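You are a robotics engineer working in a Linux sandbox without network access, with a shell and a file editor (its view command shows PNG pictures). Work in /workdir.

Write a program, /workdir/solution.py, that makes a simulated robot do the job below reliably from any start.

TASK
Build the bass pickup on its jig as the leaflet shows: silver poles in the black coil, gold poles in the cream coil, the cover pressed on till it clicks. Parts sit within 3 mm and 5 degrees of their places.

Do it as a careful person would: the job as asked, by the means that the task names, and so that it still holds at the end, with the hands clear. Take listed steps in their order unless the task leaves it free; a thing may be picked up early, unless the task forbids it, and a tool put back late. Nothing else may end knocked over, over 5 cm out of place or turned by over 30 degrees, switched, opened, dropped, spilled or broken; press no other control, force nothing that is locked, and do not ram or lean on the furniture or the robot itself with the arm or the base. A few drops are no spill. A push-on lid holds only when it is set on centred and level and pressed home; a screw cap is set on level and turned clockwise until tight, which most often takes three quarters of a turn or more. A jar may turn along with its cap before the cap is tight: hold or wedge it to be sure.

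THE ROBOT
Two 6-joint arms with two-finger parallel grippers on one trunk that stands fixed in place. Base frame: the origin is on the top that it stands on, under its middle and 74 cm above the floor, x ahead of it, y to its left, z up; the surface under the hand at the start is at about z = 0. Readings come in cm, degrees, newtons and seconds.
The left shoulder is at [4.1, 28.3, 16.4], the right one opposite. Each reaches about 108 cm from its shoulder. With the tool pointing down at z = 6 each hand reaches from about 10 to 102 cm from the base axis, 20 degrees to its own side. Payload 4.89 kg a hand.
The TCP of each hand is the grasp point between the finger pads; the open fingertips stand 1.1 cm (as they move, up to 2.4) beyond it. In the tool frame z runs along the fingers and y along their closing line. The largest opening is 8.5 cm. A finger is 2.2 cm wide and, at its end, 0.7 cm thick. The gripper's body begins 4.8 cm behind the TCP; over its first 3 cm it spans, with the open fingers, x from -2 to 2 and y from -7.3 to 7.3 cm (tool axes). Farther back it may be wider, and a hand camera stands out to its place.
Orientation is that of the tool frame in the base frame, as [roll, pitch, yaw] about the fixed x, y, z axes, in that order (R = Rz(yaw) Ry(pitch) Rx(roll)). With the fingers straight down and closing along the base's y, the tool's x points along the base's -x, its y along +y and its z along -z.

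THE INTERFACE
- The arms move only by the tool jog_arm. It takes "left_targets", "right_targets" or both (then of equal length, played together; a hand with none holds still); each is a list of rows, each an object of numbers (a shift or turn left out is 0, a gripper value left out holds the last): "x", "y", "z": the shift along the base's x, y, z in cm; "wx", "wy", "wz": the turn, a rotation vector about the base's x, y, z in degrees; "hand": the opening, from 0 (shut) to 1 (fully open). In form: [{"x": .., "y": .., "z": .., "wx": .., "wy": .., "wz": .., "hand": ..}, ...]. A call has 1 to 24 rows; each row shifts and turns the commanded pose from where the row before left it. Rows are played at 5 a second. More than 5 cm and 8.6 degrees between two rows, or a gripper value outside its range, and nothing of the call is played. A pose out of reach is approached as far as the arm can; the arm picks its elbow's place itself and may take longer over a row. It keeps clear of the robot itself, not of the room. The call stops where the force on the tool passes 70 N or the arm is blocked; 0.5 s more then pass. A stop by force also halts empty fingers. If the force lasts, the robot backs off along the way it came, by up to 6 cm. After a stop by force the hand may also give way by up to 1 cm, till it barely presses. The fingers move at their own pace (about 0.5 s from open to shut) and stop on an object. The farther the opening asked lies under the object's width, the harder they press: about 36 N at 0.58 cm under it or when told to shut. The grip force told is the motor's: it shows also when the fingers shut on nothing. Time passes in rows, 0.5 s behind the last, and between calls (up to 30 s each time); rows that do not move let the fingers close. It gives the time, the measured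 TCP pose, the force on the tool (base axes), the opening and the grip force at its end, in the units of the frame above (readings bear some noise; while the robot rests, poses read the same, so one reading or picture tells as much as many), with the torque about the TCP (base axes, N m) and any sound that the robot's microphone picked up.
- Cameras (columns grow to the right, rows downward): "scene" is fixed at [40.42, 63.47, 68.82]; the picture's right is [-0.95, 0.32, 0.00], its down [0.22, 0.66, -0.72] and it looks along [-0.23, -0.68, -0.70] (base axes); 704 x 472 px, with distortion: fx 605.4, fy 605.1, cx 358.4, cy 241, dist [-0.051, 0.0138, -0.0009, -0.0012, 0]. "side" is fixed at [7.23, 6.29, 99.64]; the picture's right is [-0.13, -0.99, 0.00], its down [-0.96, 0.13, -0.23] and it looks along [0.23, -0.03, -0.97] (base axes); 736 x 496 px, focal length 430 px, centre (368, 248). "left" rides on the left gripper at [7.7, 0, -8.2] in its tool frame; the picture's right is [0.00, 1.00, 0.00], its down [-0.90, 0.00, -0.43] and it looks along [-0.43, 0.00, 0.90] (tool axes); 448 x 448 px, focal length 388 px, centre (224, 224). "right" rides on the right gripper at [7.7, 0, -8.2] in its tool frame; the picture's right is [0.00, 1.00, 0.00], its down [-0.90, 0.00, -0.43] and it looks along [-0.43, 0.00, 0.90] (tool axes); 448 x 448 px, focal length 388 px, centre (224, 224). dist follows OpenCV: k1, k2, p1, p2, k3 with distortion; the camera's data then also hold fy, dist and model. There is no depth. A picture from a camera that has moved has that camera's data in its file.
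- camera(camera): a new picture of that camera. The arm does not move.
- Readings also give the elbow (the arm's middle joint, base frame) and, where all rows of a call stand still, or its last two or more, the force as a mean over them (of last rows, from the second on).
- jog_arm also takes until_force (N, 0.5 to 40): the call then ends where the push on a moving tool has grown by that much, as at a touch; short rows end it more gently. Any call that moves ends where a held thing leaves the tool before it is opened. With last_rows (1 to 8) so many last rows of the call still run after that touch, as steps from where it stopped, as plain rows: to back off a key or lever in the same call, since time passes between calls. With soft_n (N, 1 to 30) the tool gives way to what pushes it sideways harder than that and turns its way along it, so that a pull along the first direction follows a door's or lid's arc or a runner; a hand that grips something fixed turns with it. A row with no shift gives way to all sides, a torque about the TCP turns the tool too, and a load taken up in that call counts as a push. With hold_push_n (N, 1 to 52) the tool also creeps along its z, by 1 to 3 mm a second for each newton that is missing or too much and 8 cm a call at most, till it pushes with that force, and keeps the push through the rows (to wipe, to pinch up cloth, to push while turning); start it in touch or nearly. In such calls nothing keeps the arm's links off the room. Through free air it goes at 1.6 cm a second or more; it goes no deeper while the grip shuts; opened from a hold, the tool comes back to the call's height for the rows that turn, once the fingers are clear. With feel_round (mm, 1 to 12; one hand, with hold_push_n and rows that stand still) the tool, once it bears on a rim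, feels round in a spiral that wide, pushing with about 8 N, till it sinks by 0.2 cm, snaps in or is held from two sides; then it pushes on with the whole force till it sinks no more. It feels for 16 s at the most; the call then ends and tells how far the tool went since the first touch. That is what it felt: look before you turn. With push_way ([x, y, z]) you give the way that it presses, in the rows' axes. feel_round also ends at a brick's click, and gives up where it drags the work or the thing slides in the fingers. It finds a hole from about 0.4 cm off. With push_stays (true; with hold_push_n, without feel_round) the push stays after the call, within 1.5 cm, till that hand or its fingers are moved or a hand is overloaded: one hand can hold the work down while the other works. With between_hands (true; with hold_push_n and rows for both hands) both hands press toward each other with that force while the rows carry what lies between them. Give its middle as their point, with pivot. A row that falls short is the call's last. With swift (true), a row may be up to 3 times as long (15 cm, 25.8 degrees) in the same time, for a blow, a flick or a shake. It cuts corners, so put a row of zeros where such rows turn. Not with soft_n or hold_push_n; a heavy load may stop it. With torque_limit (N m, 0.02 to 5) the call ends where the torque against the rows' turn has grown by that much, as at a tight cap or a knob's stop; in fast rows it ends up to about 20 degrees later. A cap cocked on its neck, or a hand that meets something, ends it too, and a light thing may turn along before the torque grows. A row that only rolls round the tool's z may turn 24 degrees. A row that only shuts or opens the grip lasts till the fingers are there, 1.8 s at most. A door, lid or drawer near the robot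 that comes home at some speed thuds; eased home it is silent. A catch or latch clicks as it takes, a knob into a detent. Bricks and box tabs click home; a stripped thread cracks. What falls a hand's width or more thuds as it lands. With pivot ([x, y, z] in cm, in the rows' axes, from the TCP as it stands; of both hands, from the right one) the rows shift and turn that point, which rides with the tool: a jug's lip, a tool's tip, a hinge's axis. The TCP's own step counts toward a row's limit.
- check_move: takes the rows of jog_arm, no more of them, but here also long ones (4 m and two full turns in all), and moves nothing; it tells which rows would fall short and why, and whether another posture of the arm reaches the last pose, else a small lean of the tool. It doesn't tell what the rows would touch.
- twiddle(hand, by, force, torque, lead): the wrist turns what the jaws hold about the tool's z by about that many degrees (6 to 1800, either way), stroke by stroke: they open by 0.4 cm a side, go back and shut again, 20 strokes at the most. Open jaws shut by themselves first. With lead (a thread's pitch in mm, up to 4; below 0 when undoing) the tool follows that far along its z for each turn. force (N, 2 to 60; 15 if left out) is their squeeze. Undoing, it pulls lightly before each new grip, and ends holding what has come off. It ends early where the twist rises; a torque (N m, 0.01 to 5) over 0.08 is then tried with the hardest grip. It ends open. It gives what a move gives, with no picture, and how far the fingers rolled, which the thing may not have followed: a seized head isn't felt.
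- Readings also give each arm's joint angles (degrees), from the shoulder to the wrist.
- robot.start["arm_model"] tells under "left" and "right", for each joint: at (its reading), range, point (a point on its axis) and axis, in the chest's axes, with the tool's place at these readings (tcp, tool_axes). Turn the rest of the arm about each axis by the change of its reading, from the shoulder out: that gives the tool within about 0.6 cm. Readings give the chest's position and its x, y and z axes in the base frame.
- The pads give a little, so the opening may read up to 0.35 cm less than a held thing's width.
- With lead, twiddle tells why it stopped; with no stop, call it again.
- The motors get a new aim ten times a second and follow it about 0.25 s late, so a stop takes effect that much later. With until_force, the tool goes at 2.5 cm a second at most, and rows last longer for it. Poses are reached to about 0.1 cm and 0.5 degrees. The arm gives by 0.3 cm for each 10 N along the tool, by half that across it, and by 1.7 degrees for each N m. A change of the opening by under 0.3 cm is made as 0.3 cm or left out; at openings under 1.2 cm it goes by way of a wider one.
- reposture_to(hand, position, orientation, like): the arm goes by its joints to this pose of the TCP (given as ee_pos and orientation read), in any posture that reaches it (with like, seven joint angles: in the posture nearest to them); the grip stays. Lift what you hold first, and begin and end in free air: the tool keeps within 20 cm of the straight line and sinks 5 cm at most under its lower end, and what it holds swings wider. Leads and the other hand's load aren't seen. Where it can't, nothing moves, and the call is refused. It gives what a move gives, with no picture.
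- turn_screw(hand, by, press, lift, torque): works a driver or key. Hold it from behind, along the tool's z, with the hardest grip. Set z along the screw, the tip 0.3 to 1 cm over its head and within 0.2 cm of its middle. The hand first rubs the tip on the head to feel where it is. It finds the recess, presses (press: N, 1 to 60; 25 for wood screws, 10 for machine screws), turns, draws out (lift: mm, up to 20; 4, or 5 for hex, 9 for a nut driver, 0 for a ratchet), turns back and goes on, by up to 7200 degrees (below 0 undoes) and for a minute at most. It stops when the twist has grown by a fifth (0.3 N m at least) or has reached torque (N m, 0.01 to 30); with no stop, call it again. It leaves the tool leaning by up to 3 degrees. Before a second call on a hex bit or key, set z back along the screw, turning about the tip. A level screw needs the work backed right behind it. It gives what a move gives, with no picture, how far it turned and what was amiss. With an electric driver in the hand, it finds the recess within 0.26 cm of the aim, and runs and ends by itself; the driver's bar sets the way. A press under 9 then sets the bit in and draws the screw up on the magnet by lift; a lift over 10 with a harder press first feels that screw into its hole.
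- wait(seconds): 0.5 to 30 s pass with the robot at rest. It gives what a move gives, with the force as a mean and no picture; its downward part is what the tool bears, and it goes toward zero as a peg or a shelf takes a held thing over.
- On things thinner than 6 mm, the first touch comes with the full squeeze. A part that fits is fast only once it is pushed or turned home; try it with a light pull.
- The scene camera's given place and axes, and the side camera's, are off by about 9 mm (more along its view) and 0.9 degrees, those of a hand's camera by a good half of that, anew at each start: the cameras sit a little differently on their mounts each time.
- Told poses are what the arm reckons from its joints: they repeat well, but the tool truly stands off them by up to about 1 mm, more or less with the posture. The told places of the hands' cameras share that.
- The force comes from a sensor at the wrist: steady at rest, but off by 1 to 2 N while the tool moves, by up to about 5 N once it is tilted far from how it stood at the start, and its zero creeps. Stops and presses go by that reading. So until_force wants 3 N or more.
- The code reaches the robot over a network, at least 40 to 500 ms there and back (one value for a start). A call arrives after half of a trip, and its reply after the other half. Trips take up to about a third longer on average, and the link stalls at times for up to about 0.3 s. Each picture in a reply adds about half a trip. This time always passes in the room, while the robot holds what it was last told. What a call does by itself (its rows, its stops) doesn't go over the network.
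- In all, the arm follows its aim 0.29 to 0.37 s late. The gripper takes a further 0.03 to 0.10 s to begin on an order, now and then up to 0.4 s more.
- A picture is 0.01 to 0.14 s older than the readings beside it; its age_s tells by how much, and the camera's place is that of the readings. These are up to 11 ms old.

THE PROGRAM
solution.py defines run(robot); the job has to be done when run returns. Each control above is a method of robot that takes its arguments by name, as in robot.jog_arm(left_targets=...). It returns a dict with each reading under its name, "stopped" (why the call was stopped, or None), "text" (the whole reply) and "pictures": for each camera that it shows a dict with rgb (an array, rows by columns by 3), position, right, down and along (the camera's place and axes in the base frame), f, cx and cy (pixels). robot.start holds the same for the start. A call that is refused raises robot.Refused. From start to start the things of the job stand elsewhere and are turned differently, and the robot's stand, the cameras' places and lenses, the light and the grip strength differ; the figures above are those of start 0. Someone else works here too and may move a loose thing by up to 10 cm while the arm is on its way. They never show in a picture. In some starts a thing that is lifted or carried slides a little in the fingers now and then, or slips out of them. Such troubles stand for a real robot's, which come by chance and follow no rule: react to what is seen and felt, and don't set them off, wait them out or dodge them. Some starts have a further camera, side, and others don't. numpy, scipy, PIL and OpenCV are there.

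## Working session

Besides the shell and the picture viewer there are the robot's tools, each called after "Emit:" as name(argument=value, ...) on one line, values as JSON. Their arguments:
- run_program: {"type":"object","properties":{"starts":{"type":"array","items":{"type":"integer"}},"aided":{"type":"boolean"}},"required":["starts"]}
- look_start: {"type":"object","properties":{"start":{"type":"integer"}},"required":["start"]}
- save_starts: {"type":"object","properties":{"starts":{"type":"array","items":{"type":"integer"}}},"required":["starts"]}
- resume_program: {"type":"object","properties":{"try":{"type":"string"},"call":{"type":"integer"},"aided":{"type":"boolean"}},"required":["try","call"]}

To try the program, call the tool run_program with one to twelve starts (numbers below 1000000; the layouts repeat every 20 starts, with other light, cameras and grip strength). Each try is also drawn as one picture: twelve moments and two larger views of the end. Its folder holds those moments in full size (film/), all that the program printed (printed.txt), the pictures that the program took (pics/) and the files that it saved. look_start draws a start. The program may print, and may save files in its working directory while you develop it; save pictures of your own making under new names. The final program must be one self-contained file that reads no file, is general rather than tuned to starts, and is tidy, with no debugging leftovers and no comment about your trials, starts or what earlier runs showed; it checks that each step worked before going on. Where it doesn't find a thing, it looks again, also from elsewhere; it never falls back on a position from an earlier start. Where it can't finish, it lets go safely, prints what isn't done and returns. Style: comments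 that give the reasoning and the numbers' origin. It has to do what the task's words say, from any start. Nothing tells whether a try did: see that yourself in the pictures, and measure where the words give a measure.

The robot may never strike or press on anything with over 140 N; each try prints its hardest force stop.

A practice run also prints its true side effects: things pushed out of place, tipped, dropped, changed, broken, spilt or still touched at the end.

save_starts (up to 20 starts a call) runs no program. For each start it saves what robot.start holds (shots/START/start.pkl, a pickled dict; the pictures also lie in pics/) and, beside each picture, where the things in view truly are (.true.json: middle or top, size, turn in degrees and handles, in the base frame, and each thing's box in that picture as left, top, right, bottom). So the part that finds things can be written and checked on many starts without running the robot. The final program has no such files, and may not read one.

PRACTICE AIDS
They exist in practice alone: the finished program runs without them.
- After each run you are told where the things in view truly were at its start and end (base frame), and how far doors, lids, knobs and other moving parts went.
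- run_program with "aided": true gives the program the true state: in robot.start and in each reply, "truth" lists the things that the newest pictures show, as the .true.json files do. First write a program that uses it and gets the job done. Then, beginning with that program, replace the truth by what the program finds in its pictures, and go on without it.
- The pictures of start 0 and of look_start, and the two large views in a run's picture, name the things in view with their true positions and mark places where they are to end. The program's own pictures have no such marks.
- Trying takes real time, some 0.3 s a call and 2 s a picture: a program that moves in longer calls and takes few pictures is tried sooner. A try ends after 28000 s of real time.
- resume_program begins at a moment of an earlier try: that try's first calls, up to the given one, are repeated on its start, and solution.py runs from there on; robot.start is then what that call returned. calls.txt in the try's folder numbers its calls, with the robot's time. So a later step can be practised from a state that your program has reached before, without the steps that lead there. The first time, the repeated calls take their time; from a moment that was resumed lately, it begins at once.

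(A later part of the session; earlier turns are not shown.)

```bash
cd /workdir; wc -l src/*.py; cat src/h_job.py
```

```text
   73 src/a_head.py
  209 src/b_shapes.py
  176 src/c_vision.py
  293 src/d_search.py
  223 src/e_hand.py
  173 src/f_bench.py
  217 src/g_handling.py
  257 src/h_job.py
 1621 total

# ---------------------------------------------------------------- the job

# One step of the leaflet.
#   base, seat:      the index of the built thing that takes the part, and the part's place on that
#   width, tip, top: the part is gripped across this width, with the fingertips this high on a side that ends at top
#   mouth, floor:    how far over the seat the part can first catch on something, and the fingers
#   slack:           a part that bears on something within this of its depth is in, one that is higher has caught
Step = collections.namedtuple("Step", "name shape base seat width tip top mouth floor slack")

STEPS = [
    # The plate is too thin to pinch off the bench, so it is taken by its two rails.
    Step("plate", PLATE, 0, pose(z=JIG_TOP), 4.5, 0.28, RAIL_TOP, JIG_PIN_TOP - JIG_TOP, 0, 0.3),
    # The magnet lies between stops that are 0.24 cm high.
    Step("magnet", MAGNET, 1, pose(z=PLATE_TOP), 1.2, 0.18, 0.6, 0.24, 0, 0.13),
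    Step("black coil", COIL, 1, pose(y=ROW_Y, z=RAIL_TOP), 2.3, 0.15, 1.3, PLATE_PIN_TOP - RAIL_TOP, 0, 0.3),
    # No finger fits between the coils: the second is held by its top, started on its pins and let go.
    Step("cream coil", COIL, 1, pose(y=-ROW_Y, z=RAIL_TOP), 2.3, 0.9, 1.3, 1.3, 1.3, 0.15),
    # A pole stands on the plate, 1.9 cm under the coil's top, where the fingers must stop.
    *(Step(name, POLE, base, pose(x=x, z=PLATE_TOP - RAIL_TOP), POLE_WIDTH, POLE_TIP, 2.2, 1.9, 1.9, 0.3)
      for name, base in (("silver pole", 3), ("gold pole", 4)) for x in HOLES_X),
    # The cover first bears on its catches, 0.17 cm over home.
    Step("cover", COVER, 1, pose(z=PLATE_TOP), 5.38, 1.0, 2.15, 2.2, 0, 0.4),
]

BUILT = np.array([0.3, 0.3, 0.002, 1e-4, 1e-4, 0.02])  # leeway of a part that sits in its seat


def choose(bench, step):
    """The loose thing to try next. From afar a pole's colour can deceive, so any pole may be worth a close look."""
    for shift in 0.0, 4.0, None:
        things = [thing for thing in bench.loose if thing.tries < 5
                  and (thing.name == step.name or thing.shape is step.shape is POLE and not thing.seen_close)]
        if things:
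            return min(things, key=lambda thing: (thing.tries // 2, thing.name != step.name, thing.lying))
        if shift is not None:
            bench.survey(step, shift)
    raise Unfinished(f"no {step.name} was found that can be taken")


def see_held(hand, view):
    """Measures how the part sits in the fingers.

    One picture tells little about depth, so the part is taken to be as deep in the fingers as before,
    unless the picture agrees clearly better with its having slid down and swung between the pads.
    """
    thing, guess = hand.thing, hand.tool @ hand.held
    # Only the larger parts have enough edges to tell a shift along the pads from one in depth.
    along = 0.03 if thing.shape in (POLE, MAGNET) else 0.3
    T, quality = fit_close(thing.shape, guess, [view], np.array([along, 0.3, 0.01, 0.03, 0.005, 0.03]), reach=4)
    note("held", round(quality, 2), step_of(inv(guess) @ T))
    if thing.shape is not POLE:  # the holes behind a pole look too much like its rims to tell a slide by
        pads = hand.tool @ pose(z=1.5)
        fits = [fit(thing.shape, raised(pads @ pose(pitch=swing) @ inv(pads) @ guess, -drop), [view],
                    np.array([along, 0.3, 1.0, 0.03, 0.2, 0.03]), reach=6)
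                for drop in (0, 0.3, 0.6, 0.9) for swing in (0, 8, -8, 16, -16)]
        slid, slid_quality = max(fits, key=lambda result: result[1])
        change = abs(step_of(inv(guess) @ slid))
        if slid_quality > quality + 0.1 and (change[:3].max() > 0.2 or change[4] > np.radians(4)):
            T, quality = slid, slid_quality
            note("slid", round(quality, 2), step_of(inv(guess) @ T))
    if quality < 0.5:
        raise Setback(f"the {thing.name} has shifted in the fingers")
    thing.pose, hand.held = T, inv(hand.tool) @ T


def see_seat(bench, step, view, thing):
    """The seat's pose in this picture: the jig is measured first, then the part that bears the seat."""
    jig, quality = fit(JIG, bench.jig.pose, [view], JIG_LEEWAY,
                       [other.solid for other in bench.built[1:] + [thing]], reach=6)
    note("jig", round(quality, 2), step_of(inv(bench.jig.pose) @ jig))
    if quality > 0.6:
        shift = jig @ inv(bench.jig.pose)
        for other in bench.built:
            other.pose = shift @ other.pose
    base = bench.built[step.base]
    if step.base:
        solids = [other.solid for other in bench.built[1:] + [thing] if other is not base]
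        T, quality = fit(base.shape, base.pose, [view], BUILT, solids, reach=4)
        note("base", round(quality, 2), step_of(inv(base.pose) @ T))
        if quality > 0.6:
            base.pose = T
    return base.pose @ step.seat


def line_up(bench, step, hand, turn, hover):
    """Lines the part up over its seat by sight. Returns the tool's pose with the part home."""
    for _ in range(3):
        view = hand.look()
        see_held(hand, view)
        seat = see_seat(bench, step, view, hand.thing) @ turn
        home = seat @ inv(hand.held)
        error = step_of(inv(seat) @ hand.thing.pose)
        note("error", error)
        # Part and seat are seen in one picture, so so small a rest can be made up blind.
        if np.linalg.norm(error[:2]) < 0.25 and np.linalg.norm(error[3:]) < 0.03:
            break
        hand.move(raised(home, hover))
    return home


def press_to_click(hand, most):
    """Pushes down, 7 N harder each time, until the cover clicks or the push has grown by `most`."""
    unloaded = hand.force[2]
    for _ in range(6):
        if "snap" in hand.heard or hand.force[2] - unloaded > most:
            break
        hand.move(raised(hand.aim, -0.2))
        note("press", hand.force, hand.tool[2, 3].round(2), hand.heard)


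def set_in(bench, step, hand):
    """Carries the part over its seat, lines it up there and sets it in by touch."""
    seat, hover = bench.built[step.base].pose @ step.seat, step.mouth + 0.7
    # Every part fits either way round; a pole's frame is turned so that the fingers close across the coil.
    if step.shape is POLE:
        hand.held = hand.held @ pose(yaw=yaw_of(inv(hand.held) @ FINGERS_DOWN))
    for turn in sorted((pose(), pose(yaw=180)), key=lambda T: abs(hand.twist(seat @ T @ inv(hand.held)))):
        tool = raised(seat @ turn @ inv(hand.held), hover)
        bench.make_way(hand, tool)
        path = bench.route(hand, raised(tool, max(0, LIFT - seat[2, 3] - hover)), tool)
        if path:
            break
    else:
        raise Setback(f"the {step.name} can't be brought to the jig in this grip")
    hand.move(*path)
    if hand.probe((tool - hand.aim)[:3, 3]):
        raise Setback(f"something is in the {step.name}'s way")
    hand.heard = ""
    for _ in range(2):
        home = line_up(bench, step, hand, turn, hover)
        fingertips = carry(inv(hand.held), np.vstack([corners_of(pad) for pad in finger_boxes(step.width)[:2]]))
        depth = home[2, 3] + max(0, step.floor - fingertips[:, 2].min())
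        hand.move(raised(home, hover))
        hand.lower(depth - 0.5)
        note("set", round(hand.tool[2, 3] - depth, 2), "let go", round(depth - home[2, 3], 2), hand.force)
        if hand.tool[2, 3] > depth + step.slack:
            hand.feel()
            hand.lower(depth - 0.5)
            note("felt", round(hand.tool[2, 3] - depth, 2), hand.force, step_of(inv(home) @ hand.tool))
        if hand.tool[2, 3] < depth + step.slack:
            if step.shape is COVER:
                press_to_click(hand, 20)  # harder, and it slides in the fingers
            hand.ease()
            return hand.let_go(TIGHT)
        hand.move(raised(hand.aim, home[2, 3] + hover - hand.tool[2, 3]), raised(home, hover), step=1.0)
    raise Setback(f"the {step.name} doesn't go in")


def bear_on(bench, hand, shape, seat):
    """Bears with the shut fingertips on the middle of a part in its seat. Returns how high over home it is."""
    tools = [seat @ grip_at([0, 0, shape.size[2]], yaw, 0, 0) for yaw in (0, 180)]
    tool = min(tools, key=lambda tool: abs(hand.twist(tool)))
    path = bench.route(hand, raised(tool, 1.5), tool)
    if not path:
        raise Setback("the fingertips can't get to the seat")
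    hand.move(*path, gap=0)
    hand.lower(tool[2, 3] - 0.8)
    note("bear", round(hand.tool[2, 3] - tool[2, 3], 2), hand.force)
    return hand.tool[2, 3] - tool[2, 3]


def is_seated(bench, step, hand, thing):
    """Whether the part that has left the hand sits in its seat."""
    hand.set_gap(FULL_GAP)
    views = [hand.look()]
    thing.pose = bench.built[step.base].pose @ step.seat
    thing.pose = seat = see_seat(bench, step, views[0], thing)
    solids = [other.solid for other in bench.built]
    if step.shape is POLE:
        leeway = np.array([0.02, 0.02, 1.0, 1e-4, 1e-4, 1e-4])  # the hole leaves it only its height to differ in
    else:
        leeway = FREE
        views += bench.views_from(hand, [viewpoint(seat[:3, 3], 19, yaw * hand.outward, 0) for yaw in (0, 30, -30)], 1)
    T, quality = fit_close(step.shape, seat, views, leeway, solids)
    corners = corners_of(step.shape.boxes[0])
    off = abs(carry(T, corners) - carry(seat, corners)).max(0)
    there = quality > 0.6 and off[:2].max() < 0.3 and name_by_colour(step.shape, T, views, solids)
    note("seated?", step.name, there, round(quality, 2), off.round(2), step_of(inv(seat) @ T))
    if step.shape is COVER:
        if "snap" not in hand.heard and there and off[2] < 0.6:
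            bear_on(bench, hand, COVER, seat)
            press_to_click(hand, 32)  # 40 N in all; a push fit takes up to 30
            hand.move(raised(hand.aim, 5))
        return "snap" in hand.heard
    if step.shape is POLE:
        # A pole's top stands 0.3 cm over its hole. Where it mirrors something dark, touch has to tell.
        if there and off[2] < 0.15 and colour_at(carry(T, POLE.spots), views)[0] > 0.4:
            return True
        height = bear_on(bench, hand, POLE, seat)
        hand.move(raised(hand.aim, 5))
        return abs(height) < 0.16
    thing.pose, _ = fit(step.shape, seat, views[:1], BUILT, solids, reach=4)
    return there and off[2] < 0.22  # the lowest thing to catch on is a magnet's stop


def attempt(bench, step, thing):
    """Tries to bring the thing to its seat, or to where it is easier to take. False if it was left alone."""
    plan = plan_grip(bench, thing, lying_grips(thing) if thing.lying else upright_grips(step))
    thing.tries += 1 if plan else 2
    if not plan or not pick_up(bench, step.name, thing, *plan):
        return False
    hand, grip = plan[:2]
    if grip.goal == "seat":
        set_in(bench, step, hand)
    else:
        put_down(bench, hand_over(bench, hand) if grip.goal == "other hand" else hand)
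    return True


def went_in(bench, step, thing):
    """Sees what came of an attempt: whether the part sits in its seat, or else where it is now."""
    for hand in bench.hands:
        get_clear(bench, hand)
    near_seat = thing not in bench.loose and apart(thing.pose, bench.built[step.base].pose @ step.seat) < 3
    if near_seat and is_seated(bench, step, bench.working, thing):
        return True
    bench.look_round(thing.pose, step)
    return False


def do_step(bench, step):
    thing = None
    for _ in range(24):
        try:
            if thing and went_in(bench, step, thing):
                return bench.built.append(thing)
            thing = None
            thing = choose(bench, step)
            if not attempt(bench, step, thing):
                thing = None
        except Setback as setback:
            print(f"Setback: {setback}.")
            note("SETBACK", setback)
    raise Unfinished(f"the {step.name} couldn't be put in place")


def run(robot):
    bench = Bench(robot)
    try:
        bench.get_ready()
        plates = [thing.pose for thing in bench.loose if thing.shape is PLATE]
        for step in STEPS:
            note("=====", step.name)
            do_step(bench, step)
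            if plates:
                bench.look_round(plates.pop())  # the plate may have hidden other things
        print("The pickup is built and its cover has clicked.")
    except (Unfinished, Setback, robot.Refused) as reason:
        undone = dict.fromkeys(step.name for step in STEPS[max(len(bench.built) - 1, 0):])
        print(f"Stopped: {reason}. Not done: {', '.join(undone)}.")
    for hand in bench.hands:
        try:
            get_clear(bench, hand)
            bench.park(hand)
        except (Unfinished, Setback, robot.Refused) as reason:
            print(f"The {hand.side} hand isn't clear: {reason}.")
```

```bash
cd /workdir; cat src/a_head.py src/b_shapes.py
```

```text
"""Builds the bass pickup on its jig: plate, magnet, two coils, eight poles, cover.

Everything is found with the two hand cameras. Each part has a small edge model that is fitted to
the pictures: on the bench before it is gripped, in the fingers just over its seat, and once more
after it is let go. Lengths are in cm, angles in degrees, poses are 4 x 4 matrices.
"""
import collections
import functools
import itertools

import cv2
import numpy as np
from scipy import fft, ndimage, stats
from scipy.spatial.transform import Rotation

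UP = np.array([0.0, 0.0, 1.0])
SIGNS = (1, -1)


# ---------------------------------------------------------------- poses

def pose(x=0.0, y=0.0, z=0.0, yaw=0.0, pitch=0.0, roll=0.0):
    T = np.eye(4)
    T[:3, :3] = Rotation.from_euler("ZYX", [yaw, pitch, roll], degrees=True).as_matrix()
    T[:3, 3] = x, y, z
    return T


def nudge(step):
    """The pose made of a shift and a rotation vector (radians)."""
    T = np.eye(4)
    T[:3, :3] = Rotation.from_rotvec(step[3:]).as_matrix()
    T[:3, 3] = step[:3]
    return T


def step_of(T):
    return np.r_[T[:3, 3], Rotation.from_matrix(T[:3, :3]).as_rotvec()]


def inv(T):
    return np.linalg.inv(T)


def carry(T, points):
    return np.asarray(points) @ T[:3, :3].T + T[:3, 3]


def shifted(T, shift):
    return pose(*shift) @ T


def raised(T, dz):
    return pose(z=dz) @ T


def yaw_of(T):
    return np.degrees(np.arctan2(T[1, 0], T[0, 0]))


def tilt_of(T):
    return np.degrees(np.arccos(np.clip(T[2, 2], -1, 1)))


def wrap(angle, period=360.0):
    return (angle + period / 2) % period - period / 2


def apart(A, B):
    """Distance of two poses in the plane of the bench."""
    return np.linalg.norm(A[:2, 3] - B[:2, 3])


# ---------------------------------------------------------------- the things' shapes
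# An edge is sampled as rows of 12 numbers: a point, the edge's direction there, and the normals
# of the two faces that meet in it. It can be seen where one of these faces looks at the camera.

def line(a, b, face1, face2, spacing=0.25):
    a, b = np.array(a, float), np.array(b, float)
    length = np.linalg.norm(b - a)
    n = max(1, round(length / spacing))
    points = a + (np.arange(n)[:, None] + 0.5) / n * (b - a)
    return np.c_[points, np.tile(np.r_[(b - a) / length, face1, face2], (n, 1))]


def arc(centre, radius, n, start=0, end=360, face=UP, wall=True):
    """A level arc at the rim of a top or bottom face; without a wall, the rim of a hole or a mark."""
    angle = np.radians(start + (end - start) * (np.arange(n) + 0.5) / n)
    out = np.c_[np.cos(angle), np.sin(angle), np.zeros(n)]
    faces = np.tile(face, (n, 1))
    return np.c_[centre + radius * out, np.cross(UP, out), faces, out if wall else faces]


def outline(half_x, half_y, z, corner, at=(0, 0), face=UP, spacing=0.25):
    """A level rectangle with round corners, at the rim of a top or bottom face."""
    x, y = at
    edges = []
    for s in SIGNS:
        a, b = half_x - corner, half_y - corner
        edges.append(line([x - a, y + s * half_y, z], [x + a, y + s * half_y, z], face, [0, s, 0], spacing))
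        edges.append(line([x + s * half_x, y - b, z], [x + s * half_x, y + b, z], face, [s, 0, 0], spacing))
    if corner > 0.5:
        for k, (sx, sy) in enumerate([(1, 1), (-1, 1), (-1, -1), (1, -1)]):
            edges.append(arc([x + sx * a, y + sy * b, z], corner, 6, 90 * k, 90 * k + 90, face))
    return np.vstack(edges)


def box(half_x, half_y, z0, z1, at=(0, 0)):
    return np.array([[at[0] - half_x, at[1] - half_y, z0], [at[0] + half_x, at[1] + half_y, z1]])


def drum(radius, height):
    return [box(radius * x, radius * y, 0, height) for x, y in [(1, 0.44), (0.9, 0.7), (0.7, 0.9), (0.44, 1)]]


def grid(xs, ys, z):
    return np.array([[x, y, z] for x in xs for y in ys], float)


def skin(boxes, spacing):
    """Points all over the boxes' faces."""
    points = []
    for solid in boxes:
        axes = [np.linspace(low, high, int((high - low) / spacing) + 2) for low, high in solid.T]
        cloud = np.array(list(itertools.product(*axes)))
        points.append(cloud[((cloud == solid[0]) | (cloud == solid[1])).any(1)])
    return np.vstack(points)


class Shape:
    """A thing's solid boxes, edges, round posts (x, y, z0, z1, radius) and colour spots.

    Its origin is the middle of its underside and x is its long way.
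    """

    def __init__(self, boxes, edges=(), posts=(), spots=None):
        self.boxes, self.edges = boxes, np.vstack([np.zeros((0, 12)), *edges])
        self.posts, self.spots = posts, spots
        self.size = np.ptp(np.vstack(boxes), axis=0)

    def skin(self):
        return skin(self.boxes, 0.5)

    def edges_from(self, eye):
        """The edges that face the eye, with the posts' outlines, which depend on where the eye is."""
        edges = [self.edges]
        for x, y, z0, z1, radius in self.posts:
            toward = np.array([eye[0] - x, eye[1] - y, 0.0])
            distance = np.linalg.norm(toward) + 1e-9
            toward /= distance
            k = min(radius / distance, 1.0)
            for s in SIGNS:
                p = [x, y, 0] + radius * (k * toward + s * np.sqrt(1 - k * k) * np.cross(UP, toward))
                edges.append(line(p + z0 * UP, p + z1 * UP, toward, toward, 0.15))
        edges = np.vstack(edges)
        sight = eye - edges[:, :3]
        sight /= np.linalg.norm(sight, axis=1, keepdims=True)
        return edges[np.maximum((sight * edges[:, 6:9]).sum(1), (sight * edges[:, 9:]).sum(1)) > 0.15]


# Edges were measured by fitting these models to close views from all round, heights of seats by touch.
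HOLES_X = (-2.85, -0.95, 0.95, 2.85)  # pole holes along a coil
ROW_Y = 1.2                           # the coils' axes beside the plate's
JIG_TOP, JIG_PIN_TOP = 2.4, 3.35
PLATE_TOP, RAIL_TOP, PLATE_PIN_TOP = 0.15, 0.75, 1.45
POLE_WIDTH = 0.95
REST_TOP = 1.0                        # of the block that the magnet comes on
CORNERS = list(itertools.product(SIGNS, SIGNS))

JIG = Shape(
    [box(7.5, 3.8, 0, 0.9), box(6.4, 2.0, 0, 2.3)] + [box(0.2, 0.2, 0, JIG_PIN_TOP, (5.7 * s, 0)) for s in SIGNS],
    # The upper block's rim is rounded, and shows 1 mm under its top.
    [outline(7.5, 3.8, 0.88, 0.3), outline(7.5, 3.8, 0.03, 0.3, face=-UP), outline(6.39, 1.99, 2.3, 0.2)]
    + [arc([6.6 * s, 2.9 * t, 0.98], 0.34, 12, wall=False) for s, t in CORNERS],
    posts=[(5.7 * s, 0, JIG_TOP, JIG_PIN_TOP - 0.3, 0.21) for s in SIGNS],
    spots=grid((-4, -2, 0, 2, 4), (-1, 1), JIG_TOP))

PLATE = Shape(
    [box(5.05, 2.75, 0, PLATE_TOP), box(6.3, 0.75, 0, PLATE_TOP)]
    + [box(3.6, 0.17, 0, RAIL_TOP, (0, 2.08 * s)) for s in SIGNS]
    + [box(0.16, 0.16, 0, PLATE_PIN_TOP, (4.0 * s, ROW_Y * t)) for s, t in CORNERS],
    [line([-4.75, 2.75 * s, PLATE_TOP], [4.75, 2.75 * s, PLATE_TOP], UP, UP) for s in SIGNS]
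    + [line([5.05 * s, 0.95 * t, PLATE_TOP], [5.05 * s, 2.45 * t, PLATE_TOP], UP, UP, 0.2) for s, t in CORNERS]
    + [line([5.2 * s, 0.78 * t, PLATE_TOP], [6.05 * s, 0.64 * t, PLATE_TOP], UP, UP, 0.2) for s, t in CORNERS]
    + [line([6.3 * s, -0.35, PLATE_TOP], [6.3 * s, 0.35, PLATE_TOP], UP, UP, 0.15) for s in SIGNS]
    + [arc([5.7 * s, 0, PLATE_TOP], 0.23, 12, wall=False) for s in SIGNS]
    + [outline(3.6, 0.17, RAIL_TOP - 0.01, 0.05, (0, 2.08 * s), spacing=0.35) for s in SIGNS],
    posts=[(4.0 * s, ROW_Y * t, 0.3, PLATE_PIN_TOP - 0.2, 0.17) for s, t in CORNERS],
    spots=grid((-4.6, -2.7, -1, 0, 1, 2.7, 4.6), (-0.3, 0.3), PLATE_TOP))

MAGNET = Shape(
    [box(3.2, 0.6, 0, 0.6)],
    [outline(3.18, 0.58, 0.58, 0.1, spacing=0.15), outline(3.18, 0.58, 0.02, 0.1, face=-UP)],
    spots=grid(np.linspace(-2.7, 2.7, 9), (-0.25, 0.25), 0.6))

COIL = Shape(
    [box(3.9, 1.13, 0, 1.3), box(4.35, 0.8, 0, 1.3), box(4.58, 0.3, 0, 1.3)],
    [outline(4.6, 1.15, 1.3, 0.92), outline(4.6, 1.15, 0, 0.92, face=-UP, spacing=0.5)]
    + [arc([x, 0, 1.3], 0.48, 16, wall=False) for x in HOLES_X]
    + [arc([4.0 * s, 0, 1.3], 0.19, 8, wall=False) for s in SIGNS],
    spots=grid((-3.6, -1.9, 0, 1.9, 3.6), (-0.65, 0.65), 1.3))

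POLE = Shape(
    [box(0.42, 0.42, 0, 2.2)],
    [arc([0, 0, 2.17], 0.45, 24), arc([0, 0, 0.04], 0.46, 20, face=-UP)],
    posts=[(0, 0, 0.15, 2.05, 0.47)],
    spots=grid((-0.18, 0, 0.18), (-0.18, 0, 0.18), 2.2))

# From close by, the two rims of a pole's chamfer show apart.
POLE_FACE = Shape(POLE.boxes, [arc([0, 0, 2.2], 0.395, 24), arc([0, 0, 0], 0.43, 20, face=-UP)])
POLE_OUTLINE = Shape(POLE.boxes, [arc([0, 0, 2.12], 0.47, 24), arc([0, 0, 0], 0.43, 20, face=-UP)])

COVER = Shape(
    [box(4.92, 2.69, 0, 2.15)],
    [outline(4.9, 2.67, 2.13, 0.36), outline(4.92, 2.69, 0, 0.36, face=-UP, spacing=0.5)]
    + [arc([x, ROW_Y * s, 2.15], 0.525, 12, wall=False) for x in HOLES_X for s in SIGNS],
    spots=grid((-4, -1.9, 0, 1.9, 4), (-2.1, 0, 2.1), 2.15))

# Things that only have to be kept clear of: the poles' rack and the wooden rests.
RACK = Shape(
    [box(6.7, 3.6, 0, 1.3)],
    [outline(6.7, 3.6, 1.28, 0.2)]
    + [arc([x, 2.1 * s, 1.3], 0.51, 12, wall=False) for x in (-5.1, -1.7, 1.7, 5.1) for s in SIGNS])

PLATE_REST = Shape(
    [box(0.3, 1.8, 0, 1.4, (3.0 * s, 0)) for s in SIGNS] + [box(3.0, 0.8, 0, 0.3)],
    [outline(0.3, 1.8, 1.35, 0.05, (3.0 * s, 0), spacing=0.2) for s in SIGNS])

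MAGNET_REST = Shape([box(2.5, 1.3, 0, REST_TOP)])

# The camera mast at the robot's origin: its round foot, a block, the bracket over that, and the column.
MAST = Shape(drum(5.0, 4.2) + [box(3.5, 3.5, 0, 8.4), box(9.3, 2.7, 8.4, 10.7, (-2, 0)), box(9.0, 2.5, 10, 60, (-7, 0))])
ARM_BASE = Shape(drum(7.5, 22))


def tip_reach(gap):
    """How far the fingertips stand beyond the TCP: they swing on 5.7 cm links.

    Fitted to touches on the bench; gives the stated 1.1 cm when open and 2.4 cm when shut.
    """
    return np.sqrt(5.71 ** 2 - (gap / 2 - 0.55) ** 2) - 3.25


def finger_boxes(gap):
    """Pads, finger backs and links in the tool frame, as the hand camera shows them."""
    g, tip = gap / 2, tip_reach(gap)
    sections = [(1.15, 0.0, 0.8, 0.0, 4.0), (1.15, 0.0, 1.5, 1.0, 4.0), (2.0, -0.3, 3.3, 3.3, 9.0)]
    return [box(half_x, (outer - inner) / 2, tip - back, tip - front, (0, s * (g + (outer + inner) / 2)))
            for half_x, inner, outer, front, back in sections for s in SIGNS]


def corners_of(solid):
    return np.array(list(itertools.product(*solid.T)))


def hidden(points, eye, solids):
    """Which points a box hides from the eye. `solids` lists (pose, boxes)."""
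    result = np.zeros(len(points), bool)
    for T, boxes in solids:
        back = inv(T)
        start = carry(back, points)
        ray = carry(back, eye) - start + 1e-9
        for low, high in boxes:
            # Shrunk a little, so that a box doesn't hide its own edges.
            t0, t1 = (low + 0.06 - start) / ray, (high - 0.06 - start) / ray
            enter, leave = np.minimum(t0, t1).max(1), np.maximum(t0, t1).min(1)
            result |= (enter < leave) & (leave > 0) & (enter < 1)
    return result


def distance_to(points, solids):
    """The least distance from any of the points to any box; below 0 inside one."""
    least = np.inf
    for T, boxes in solids:
        local = carry(inv(T), points)
        for low, high in boxes:
            out = np.maximum(low - local, local - high)
            least = min(least, (np.linalg.norm(np.maximum(out, 0), axis=1) + np.minimum(out.max(1), 0)).min())
    return least
```

```bash
cd /workdir; cat src/c_vision.py src/d_search.py
```

```text
# ---------------------------------------------------------------- pictures and model fitting

class Lens:
    """One hand camera: its told place on the tool, how far it truly sits off that, and its colour cast."""

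    def __init__(self, picture, tool):
        told = np.eye(4)
        told[:3, :3] = Rotation.from_matrix(np.c_[picture["right"], picture["down"], picture["along"]]).as_matrix()
        told[:3, 3] = picture["position"]
        self.told, self.error = inv(tool) @ told, np.eye(4)
        self.balance = np.ones(3)


class View:
    """One hand camera picture, with the tool's pose and the fingers' opening at that moment."""

    def __init__(self, picture, lens, tool, gap):
        self.lens, self.tool, self.gap = lens, tool, gap
        self.focal = picture["f"]
        self.centre = np.array([picture["cx"], picture["cy"]]) - 0.5  # pixel middles are whole numbers
        self.image = cv2.GaussianBlur(np.asarray(picture["rgb"], np.float32), (0, 0), 0.7)
        self.size = np.array(self.image.shape[1::-1])
        # Most of a picture is plain, so its median step over 1 px is the grain; an edge must top it.
        grain = np.median(np.linalg.norm(np.diff(self.image, axis=1), axis=2))
        self.faint = max(2.5, 2.0 * grain)

    @property
    def camera(self):
        # Reckoned from the tool, so that picture and fingers share the arm's error of about 1 mm.
        return self.tool @ self.lens.told @ self.lens.error

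    @property
    def fingers(self):
        return self.tool, finger_boxes(self.gap)

    def project(self, points):
        local = carry(inv(self.camera), points)
        return local[..., :2] / np.maximum(local[..., 2:], 1.0) * self.focal + self.centre

    def inside(self, pixels, margin=3):
        return ((pixels > margin) & (pixels < self.size - 1 - margin)).all(-1)

    def sample(self, pixels, image=None):
        pixels = pixels.astype(np.float32)
        return cv2.remap(self.image if image is None else image, pixels[..., 0], pixels[..., 1],
                         cv2.INTER_CUBIC, borderMode=cv2.BORDER_REPLICATE)

    def shows(self, points, solids=()):
        return self.inside(self.project(points)) & ~hidden(points, self.camera[:3, 3], [self.fingers, *solids])

    def clear_of_fingers(self):
        mask = np.ones(self.image.shape[:2], np.float32)
        for solid in finger_boxes(self.gap):
            pixels = self.project(carry(self.tool, corners_of(solid)))
            cv2.fillConvexPoly(mask, cv2.convexHull(pixels.round().astype(np.int32)), 0)
        return cv2.erode(mask, np.ones((9, 9)))


def find_edges(view, shape, T, solids, reach):
    """Looks for the picture's edge within `reach` pixels across each visible edge of the model.

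    Returns the model points, their normals in the picture, how far off the edge lies along the
    normal, and whether there was one.
    """
    edges = shape.edges_from(carry(inv(T), view.camera[:3, 3]))
    edges = edges[view.shows(carry(T, edges[:, :3]), [(T, shape.boxes), *solids])]
    if not len(edges):
        return edges[:, :3], np.zeros((0, 2)), np.zeros(0), np.zeros(0, bool)
    pixels = view.project(carry(T, edges[:, :3]))
    along = view.project(carry(T, edges[:, :3] + 0.01 * edges[:, 3:6])) - pixels
    along /= np.linalg.norm(along, axis=1, keepdims=True) + 1e-12
    normal = along[:, ::-1] * [-1, 1]

    offsets = np.arange(-reach - 1, reach + 1.25, 0.5)
    across = pixels[:, None] + offsets[:, None] * normal[:, None]
    profile = sum(view.sample(across + k * along[:, None]) for k in (-1, 0, 1)) / 3
    strength = np.linalg.norm(profile[:, 2:] - profile[:, :-2], axis=2)
    before, middle, after = strength[:, :-2], strength[:, 1:-1], strength[:, 2:]
    offsets = offsets[2:-2]
    # An edge stands out from the slope of mere shading. Its worth is capped, so that a strong
    # foreign edge doesn't outvote a clear one in the right place.
    peak = (middle >= before) & (middle > after) & (middle > strength.min(1, keepdims=True) + view.faint)
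    worth = peak * np.minimum(middle / (4 * view.faint), 1)
    rows = np.arange(len(edges))

    expected, spread = np.zeros(len(edges)), 0.6 * reach
    if reach > 3:
        # Far from home, all points first vote for one common shift in the picture.
        votes = ndimage.gaussian_filter1d(worth, 1.5 + reach / 8, axis=1)
        steps = np.arange(-reach, reach + 0.5, 1.0)
        shifts = grid(steps, steps, 0)[:, :2]
        shifts = shifts[np.linalg.norm(shifts, axis=1) <= reach]
        columns = np.round((shifts @ normal.T + reach) * 2).astype(int)
        expected, spread = normal @ shifts[votes[rows, columns].sum(1).argmax()], 1.5 + reach / 4
    worth = worth * np.exp(-0.5 * ((offsets - expected[:, None]) / spread) ** 2)
    best = worth.argmax(1)
    a, b, c = before[rows, best], middle[rows, best], after[rows, best]
    off = offsets[best] + 0.25 * (a - c) / np.minimum(a - 2 * b + c, -1e-6)
    return edges[:, :3], normal, off, worth[rows, best] > 0.02


# Leeway of a fit about its first guess (cm along, then radians about the thing's x, y, z).
FLAT = np.array([2.0, 2.0, 0.002, 1e-4, 1e-4, 0.2])    # lying flat at a known height
LEVEL = np.array([2.0, 2.0, 1.0, 1e-4, 1e-4, 0.2])     # level, at any height
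FREE = np.array([2.0, 2.0, 2.0, 0.5, 0.5, 0.3])
MOUNT_LEEWAY = np.array([1.0, 1.0, 1.0, 0.02, 0.02, 0.02])  # twice the stated 5 mm and 0.5 degrees


def fit(shape, guess, views, leeway, solids=(), reach=10, lens=None):
    """Moves the model until its edges lie on the pictures'; with `lens`, finds its mount as well.

    Returns the pose and the share of the visible edges that are then found within a pixel.
    """
    T = guess
    stiffness = 1 / np.r_[leeway, MOUNT_LEEWAY if lens else []] ** 2
    for span in [r for r in (24, 16, 10, 6, 4) if r <= reach] + [3, 2, 2]:
        slopes, misses = [], []
        for view in views:
            points, normal, off, found = find_edges(view, shape, T, solids, span)
            points, normal = points[found], normal[found]
            relative = inv(view.camera) @ T
            local = carry(relative, points)
            # How far the edge moves along its normal (px) for each cm that the point moves.
            slope = np.c_[normal, -(normal * local[:, :2]).sum(1) / local[:, 2]] * view.focal / local[:, 2:]
            own = slope @ relative[:3, :3]
            slopes.append(np.c_[own, np.cross(points, own), -slope, -np.cross(local, slope)])
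            misses.append(off[found])
        slopes, misses = np.vstack(slopes)[:, :len(stiffness)], np.concatenate(misses)
        if len(misses) < 8:
            return guess, 0.0
        strayed = np.r_[step_of(inv(guess) @ T), step_of(lens.error) if lens else []]
        step = np.zeros(len(stiffness))
        for scale in (2 * span, span, span / 2, span / 4, span / 4, span / 4):
            # Cauchy weights shed wrong edges. Neighbours share their error, hence the low 0.3.
            weight = 0.3 / (1 + ((misses - slopes @ step) / scale) ** 2)
            step = np.linalg.solve(slopes.T @ (slopes * weight[:, None]) + np.diag(stiffness),
                                   slopes.T @ (weight * misses) - stiffness * strayed)
        T = T @ nudge(step[:6])
        if lens:
            lens.error = lens.error @ nudge(step[6:])
    return T, agreement(shape, T, views, solids)


def fit_close(shape, guess, views, leeway, solids=(), reach=10):
    """Like fit, for pictures from close by, where the light decides which of a pole's edges show."""
    models = (POLE_FACE, POLE_OUTLINE) if shape is POLE else (shape,)
    return max((fit(model, guess, views, leeway, solids, reach) for model in models), key=lambda result: result[1])


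def agreement(shape, T, views, solids=()):
    """The share of the visible edges that are found within a pixel.

    The tool's told pose errs with the arm's posture, so pictures taken from different places
    differ by up to 3 pixels: among several, each may be shifted as a whole.
    """
    hits = []
    for view in views:
        _, normal, off, found = find_edges(view, shape, T, solids, 2 if len(views) == 1 else 4)
        shift = np.zeros(2)
        for scale in (4, 1, 0.5) if len(views) > 1 else ():
            weighted = normal.T * found / (1 + ((off - normal @ shift) / scale) ** 2)
            shift = np.linalg.solve(weighted @ normal + 0.5 * np.eye(2), weighted @ off)
        hits.append(found & (abs(off - normal @ shift) < 1.0))
    hits = np.concatenate(hits)
    # A few stray points at a picture's border prove nothing.
    return hits.sum() / max(len(hits), 0.3 * len(shape.edges))


def colour_at(points, views, solids=()):
    """The median colour of those of the points that the views show, with the cast taken out."""
    colours = [view.sample(view.project(points)[None])[0][view.shows(points, solids)] * view.lens.balance
               for view in views]
    colours = np.vstack(colours)
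    return np.median(colours, axis=0) if len(colours) else np.full(3, np.nan)


# ---------------------------------------------------------------- searching the bench

CELL = 0.1  # cm per pixel of a map; about what a survey picture resolves


def around(T, reach):
    """The area (x from, x to, y from, y to) within this reach of a pose."""
    return T[0, 3] - reach, T[0, 3] + reach, T[1, 3] - reach, T[1, 3] + reach


def bench_map(views, height, area):
    """The views, redrawn as seen from straight above on the plane at this height.

    Returns each cell's place, edge (a complex number: clearness, and twice the direction) and
    colour. Where views overlap, the steepest and nearest counts most.
    """
    x0, x1, y0, y1 = area
    xs, ys = np.meshgrid(np.arange(x0, x1, CELL), np.arange(y0, y1, CELL), indexing="ij")
    cells = np.dstack([xs, ys, np.full(xs.shape, height)])
    edges, colours, total = np.zeros(xs.shape, complex), np.zeros(cells.shape), np.full(xs.shape, 1e-9)
    for view in views:
        pixels = view.project(cells)
        sight = view.camera[:3, 3] - cells
        distance = np.linalg.norm(sight, axis=2)
        weight = view.inside(pixels) * (view.sample(pixels, view.clear_of_fingers()) > 0.9)
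        weight = weight * (sight[..., 2] / distance) ** 6 * (30 / distance) ** 2
        image = view.sample(pixels)
        slope = cv2.Sobel(image, cv2.CV_32F, 0, 1) / 8 + 1j * cv2.Sobel(image, cv2.CV_32F, 1, 0) / 8
        doubled = (slope ** 2).sum(2)
        edges += weight * doubled / (abs(doubled) + (1.5 * view.faint) ** 2)
        colours += weight[..., None] * image * view.lens.balance
        total += weight
    return cells, edges / total, np.maximum(colours / total[..., None], 0.01)


def peaks(scores, width, enough):
    """The cells that score enough, and more than any other in a square of this width; best first."""
    cells = np.argwhere((scores == ndimage.maximum_filter(scores, int(width / CELL))) & (scores > enough))
    return sorted(map(tuple, cells), key=lambda at: -scores[at])


def proposals(shape, views, area, lie):
    """Poses in the area for the shape lying like this, best first: its upper edges are matched at every turn."""
    rim = shape.edges_from(carry(inv(lie), 100 * UP))
    rim = np.c_[carry(lie, rim[:, :3]), rim[:, 3:6] @ lie[:3, :3].T]
    level = np.sort(rim[:, 2])[len(rim) // 2]
    rim = rim[abs(rim[:, 2] - level) < 0.5]
    cells, edges, _ = bench_map(views, level, area)
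    length = np.linalg.norm(rim[:, :2], axis=1).max()
    size = [fft.next_fast_len(n + int((length + 1) / CELL)) for n in edges.shape]
    blur = 0.6 + length / 8  # covers the 2 degrees by which the nearest turn can be off
    spectrum = fft.fft2(ndimage.gaussian_filter(edges, blur).astype(np.complex64), size)
    best, best_yaw = np.full(edges.shape, -np.inf), np.zeros(edges.shape)
    for yaw in [0] if length < 0.5 else range(0, 180, 4):
        along = carry(pose(yaw=yaw), rim[:, 3:6])
        at = np.round(carry(pose(yaw=yaw), rim[:, :3])[:, :2] / CELL).astype(int)
        kernel = np.zeros(size, np.complex64)
        np.add.at(kernel, tuple(at.T), -(along[:, 0] + 1j * along[:, 1]) ** 2 * blur / len(rim))
        score = fft.ifft2(spectrum * fft.fft2(kernel).conj()).real[:edges.shape[0], :edges.shape[1]]
        best_yaw[score > best] = yaw
        best = np.maximum(best, score)
    # True places score 0.35 and more, plain bench under 0.1.
    return [pose(*cells[at][:2], 0, best_yaw[at]) @ lie for at in peaks(best, 1.0, 0.15)]


def largest_patch(mask, least_area):
    labels, count = ndimage.label(ndimage.binary_opening(mask, iterations=2))
    areas = np.bincount(labels.ravel(), minlength=2)[1:] * CELL ** 2
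    return labels == areas.argmax() + 1 if areas.max() > least_area else None


def saturation(colour):
    return 1 - colour.min(-1) / colour.max(-1)


class Thing:
    def __init__(self, name, shape, T):
        self.name, self.shape, self.pose = name, shape, T
        self.seen_close, self.tries = False, 0
        self.views = []  # of a thing that lies askew, the pictures that together give its pose

    @property
    def solid(self):
        return self.pose, self.shape.boxes

    @property
    def outside(self):
        return carry(self.pose, self.shape.skin)

    @property
    def middle(self):
        return self.pose @ pose(z=self.shape.size[2] / 2)

    @property
    def lying(self):
        return tilt_of(self.pose) > 35

    def covers(self, T, margin):
        """Whether the pose lies on this thing, as seen from above."""
        point = carry(inv(self.pose), T[:3, 3])[:2]
        return any(((low[:2] - margin < point) & (point < high[:2] + margin)).all()
                   for low, high in self.shape.boxes if low[2] < 1)


def find_jig(views):
    """The jig's rough pose. One picture at a time, the likeliest first: they don't yet agree with each other."""
    for view in reversed(views):
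        fits = [fit(JIG, T, [view], LEVEL) for T in proposals(JIG, [view], (5, 45, -25, 30), pose())[:3]]
        T, quality = max(fits, key=lambda result: result[1], default=(None, 0))
        if quality > 0.55:
            return pose(*T[:2, 3], 0, yaw_of(T))
    return None


def find_leaflet(views, area):
    """The leaflet's board, by the foot of its white paper. Its drawings look like the parts."""
    cells, _, colours = bench_map(views, 0.0, area)
    # Most bright cells are the bench's pale wood, and paper is bluer than that by 0.3.
    bright, warmth = colours.min(2) > 0.6, np.log(colours[..., 0] / colours[..., 2])
    paper = largest_patch(bright & (warmth < np.median(warmth[bright]) - 0.18) & (cells[..., 0] > 35), 30)
    if paper is None:
        return None
    columns = np.flatnonzero(paper.any(0))[::3]
    foot = cells[paper.argmax(0)[columns], columns]
    slope, offset = stats.siegelslopes(foot[:, 0], foot[:, 1])
    middle, half = (foot[0, 1] + foot[-1, 1]) / 2, (foot[-1, 1] - foot[0, 1]) / 2 + 5
    # The board is 27 cm high and leans back by 0.7 cm for each cm up: a flight of steps.
    steps = [box(12 - 0.35 * z, half, z, z + 3, (11.5 + 0.35 * z, 0)) for z in range(0, 27, 3)]
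    return Thing("leaflet", Shape(steps), pose(offset + slope * middle, middle, 0, -np.degrees(np.arctan(slope))))


def name_by_colour(shape, T, views, solids=()):
    """What an upright thing of this shape is, or None where its colour shows it to be something else.

    Colours count in units of the jig's green.
    """
    if shape in (RACK, PLATE_REST):
        return "rack" if shape is RACK else "plate rest"
    if shape is POLE:
        # Seen from straight above, a top glares white; so the yellowest view decides.
        tops = np.array([colour_at(carry(T, shape.spots), [view], solids) for view in views])
        tops = tops[tops[:, 0] > (0.5 if len(views) > 1 else 0.15)]  # from close by it may mirror the dark hand
        if not len(tops):
            return None
        # From close by, silver stays under 0.2 and gold over 1.0; the bench's wood lies between.
        warmth = np.log(tops[:, 0] / tops[:, 2]).max()
        return "gold pole" if warmth > 0.7 else "silver pole" if warmth < 0.35 or len(views) > 1 else None
    colour = colour_at(carry(T, shape.spots), views, solids)
    red, green, blue = colour
    if shape is COVER:
        return "cover" if red > 1.7 * max(green, blue) else None
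    if shape is COIL:
        return "black coil" if colour.max() < 0.7 else "cream coil" if colour.min() > 0.7 else None
    if shape is MAGNET:
        return "magnet" if saturation(colour) < 0.25 and 0.25 < green < 1.1 else None
    return "plate"


# For each shape: the height it comes at, how many to look for, and the agreement that true ones reach.
SOUGHT = [(COVER, 0, 1, 0.7), (RACK, 0, 1, 0.75), (COIL, 0, 2, 0.68), (MAGNET, REST_TOP, 1, 0.7),
          (PLATE_REST, 0, 1, 0.75), (POLE, 0, 10, 0.6)]


def showing(views, T):
    return [view for view in views if view.inside(view.project(T[:3, 3]), margin=-30)]


def find_upright(views, area, known):
    """The things that stand upright in the area, apart from those that are known already."""
    found = []
    for shape, height, most, enough in SOUGHT:
        count, tries = sum(thing.shape is shape for thing in known), 0
        for guess in proposals(shape, views, area, pose(z=height)) if count < most else []:
            # The plate may lie over one of the larger things, and the magnet lies over its rest.
            others = [thing for thing in known + found if shape is POLE or thing.shape not in (PLATE, MAGNET_REST)]
            seen_in = showing(views, guess)
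            if not seen_in or any(thing.covers(guess, 1.1 if thing.shape is POLE else 0.55) for thing in others):
                continue
            solids = [thing.solid for thing in known + found if apart(thing.pose, guess) < 16]
            T, quality = fit(shape, guess, seen_in, FLAT if shape is POLE else LEVEL, solids, reach=4)
            # The arm knows the bench's height better than the pictures do.
            base = height if T[2, 3] > height / 2 else 0
            name = quality > enough and abs(T[2, 3] - base) < 0.4 and name_by_colour(shape, T, seen_in, solids)
            if name and tilt_of(T) < 2:
                found.append(Thing(name, shape, raised(T, base - T[2, 3])))
                count += 1
            tries += 1
            if count == most or tries > most + 12:
                break
    return found


def find_bars(views, area, ground, enough):
    """Poles that lie on their side on the ground of this height, clearest first.

    A lying pole mirrors its surroundings and has a streak of glare, so its edges mislead. But its
    tint differs from that on all four sides of it, in light as in shadow.
    """
    cells, _, colours = bench_map(views, ground + 0.65, area)  # between its axis and its top
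    logs = cv2.GaussianBlur(np.log(colours + 0.03).astype(np.float32), (0, 0), 1.0)
    tints = logs - 0.85 * logs.mean(2, keepdims=True)
    sides = list(itertools.product((-0.6, 0, 0.6), (0.65, -0.65)))
    inside, outside = [(-0.9, 0), (0.9, 0)] + [(x, 0) for x, _ in sides], [(-1.3, 0), (1.3, 0)] + sides

    def tint_at(yaw, x, y):
        dx, dy, _ = carry(pose(yaw=yaw), [x, y, 0]) / CELL
        return cv2.warpAffine(tints, np.array([[1, 0, -dy], [0, 1, -dx]]), tints.shape[1::-1],
                              borderMode=cv2.BORDER_REPLICATE)

    best, best_yaw = np.zeros(tints.shape[:2]), np.zeros(tints.shape[:2])
    for yaw in range(0, 180, 6):
        inner, outer = (np.array([tint_at(yaw, *spot) for spot in spots]) for spots in (inside, outside))
        steps = np.linalg.norm(inner - outer, axis=3)
        uneven = np.linalg.norm(inner - inner.mean(0), axis=3).max(0)
        # The weakest side tells whether it is a bar at all, the mean of all sides where its middle is.
        score = np.sqrt(np.maximum(steps.min(0) - uneven, 0) * steps.mean(0))
        best_yaw[score > best] = yaw
        best = np.maximum(best, score)
    found = []
    for i, j in peaks(best, 2.0, enough):
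        red, green, blue = logs[i, j]
        # Silver is plain white and gold yellow; the bench's wood lies between them, 0.25 to 0.4 warm.
        silver = red - blue < 0.17 and abs(red - green) < 0.1 and green > -0.4
        gold = red - blue > 0.5 and 0.05 < red - green < 0.4 and green > -0.7
        note("bar", round(ground, 1), round(best[i, j], 2), cells[i, j].round(1), silver, gold, np.round([red - blue, red - green, green], 2)) if silver or gold or len(views) == 1 else 0
        if silver or gold:
            T = pose(*cells[i, j, :2], ground + POLE_WIDTH / 2, best_yaw[i, j] + 90, roll=90) @ pose(z=-1.1)
            found.append(Thing("silver pole" if silver else "gold pole", POLE, T))
    return found


def find_strayed_poles(views, area, known):
    """Poles that lie on their side, on the bench or on top of a thing, or that stand on top of one."""
    x0, x1, y0, y1 = area
    # Silver scores 0.15 to 0.25 on the bench's wood. Other things' edges can mimic a pole, so more is asked on them.
    poles, solids = find_bars(views, area, 0, 0.12), [thing.solid for thing in known]
    for thing in known:
        ground = thing.pose[2, 3] + thing.shape.boxes[0][1, 2]
        if thing.shape.size[0] < 5 or thing.shape.size[2] > 4 or thing.lying:
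            continue
        if not (x0 < thing.pose[0, 3] < x1 and y0 < thing.pose[1, 3] < y1):
            continue
        patch = around(thing.pose, 8.5)
        on_top = find_bars(views, patch, ground, 0.25)
        for guess in proposals(POLE, views, patch, pose(z=ground))[:12]:
            seen_in = showing(views, guess)
            T, quality = fit(POLE, guess, seen_in, FLAT, solids, reach=4) if len(seen_in) > 1 else (guess, 0)
            name = quality > 0.75 and name_by_colour(POLE, T, seen_in, solids)
            on_top += [Thing(name, POLE, T)] if name else []
        poles += [pole for pole in on_top if thing.covers(pole.middle, 0)]
    found = []
    for pole in poles:
        if distance_to(carry(pole.pose, np.outer([0.4, 1.1, 1.8], UP)), solids) > 0.3:
            found.append(pole)
            solids.append(pole.solid)
    return found


def about_middle(shape, T):
    return pose(z=shape.size[2] / 2) @ T @ pose(z=-shape.size[2] / 2)


def find_askew(name, shape, views, area, known):
    """One of the larger parts, which may lean on something, lie on top of it, or lie on its side; or None."""
    solids = [thing.solid for thing in known]

    def rests(T, slack):
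        """Whether it is on the bench or on a thing, and sunk into neither. The plate may hide what bears it."""
        points = carry(T, shape.skin)
        return -slack < min(points[:, 2].min(), distance_to(points, solids)) < slack + (2.2 if shape is PLATE else 0)

    def ranked(guesses):
        fits = [fit(shape, T, showing(views, T), FREE, solids)
                for T in guesses if rests(T, 1.5) and showing(views, T)]
        return sorted((result for result in fits if rests(result[0], 0.4)), key=lambda result: -result[1])

    _, width, height = shape.size
    lies = [pose()] + [pose(0, s * height / 2, width / 2, roll=90 * s) for s in {PLATE: (), COVER: SIGNS}.get(shape, (1,))]
    # The things on the bench offer ledges up to the finished pickup's height.
    best = ranked([T for lie in lies for ledge in (0, 1.1, 2.3, 3.4, 4.5)
                   for T in proposals(shape, views, area, raised(lie, ledge))[:3]])[:3]
    tilts = [pose(pitch=12 * s) for s in SIGNS] + [pose(roll=18 * s) for s in SIGNS]
    best += ranked([T @ about_middle(shape, tilt) for T, _ in best for tilt in tilts])
    for T, quality in sorted(best, key=lambda result: -result[1]):
        if T[2, 2] < 0 and shape not in (PLATE, COVER):  # the others are alike above and below
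            T = T @ about_middle(shape, pose(roll=180))
        thing = Thing(name, shape, T)
        thing.views = showing(views, T)
        note("askew", name, round(quality, 2), T[:3, 3].round(1), round(tilt_of(T)))
        if quality > 0.7 and (thing.lying or name_by_colour(shape, T, thing.views, solids) == name):
            return thing
    return None
```

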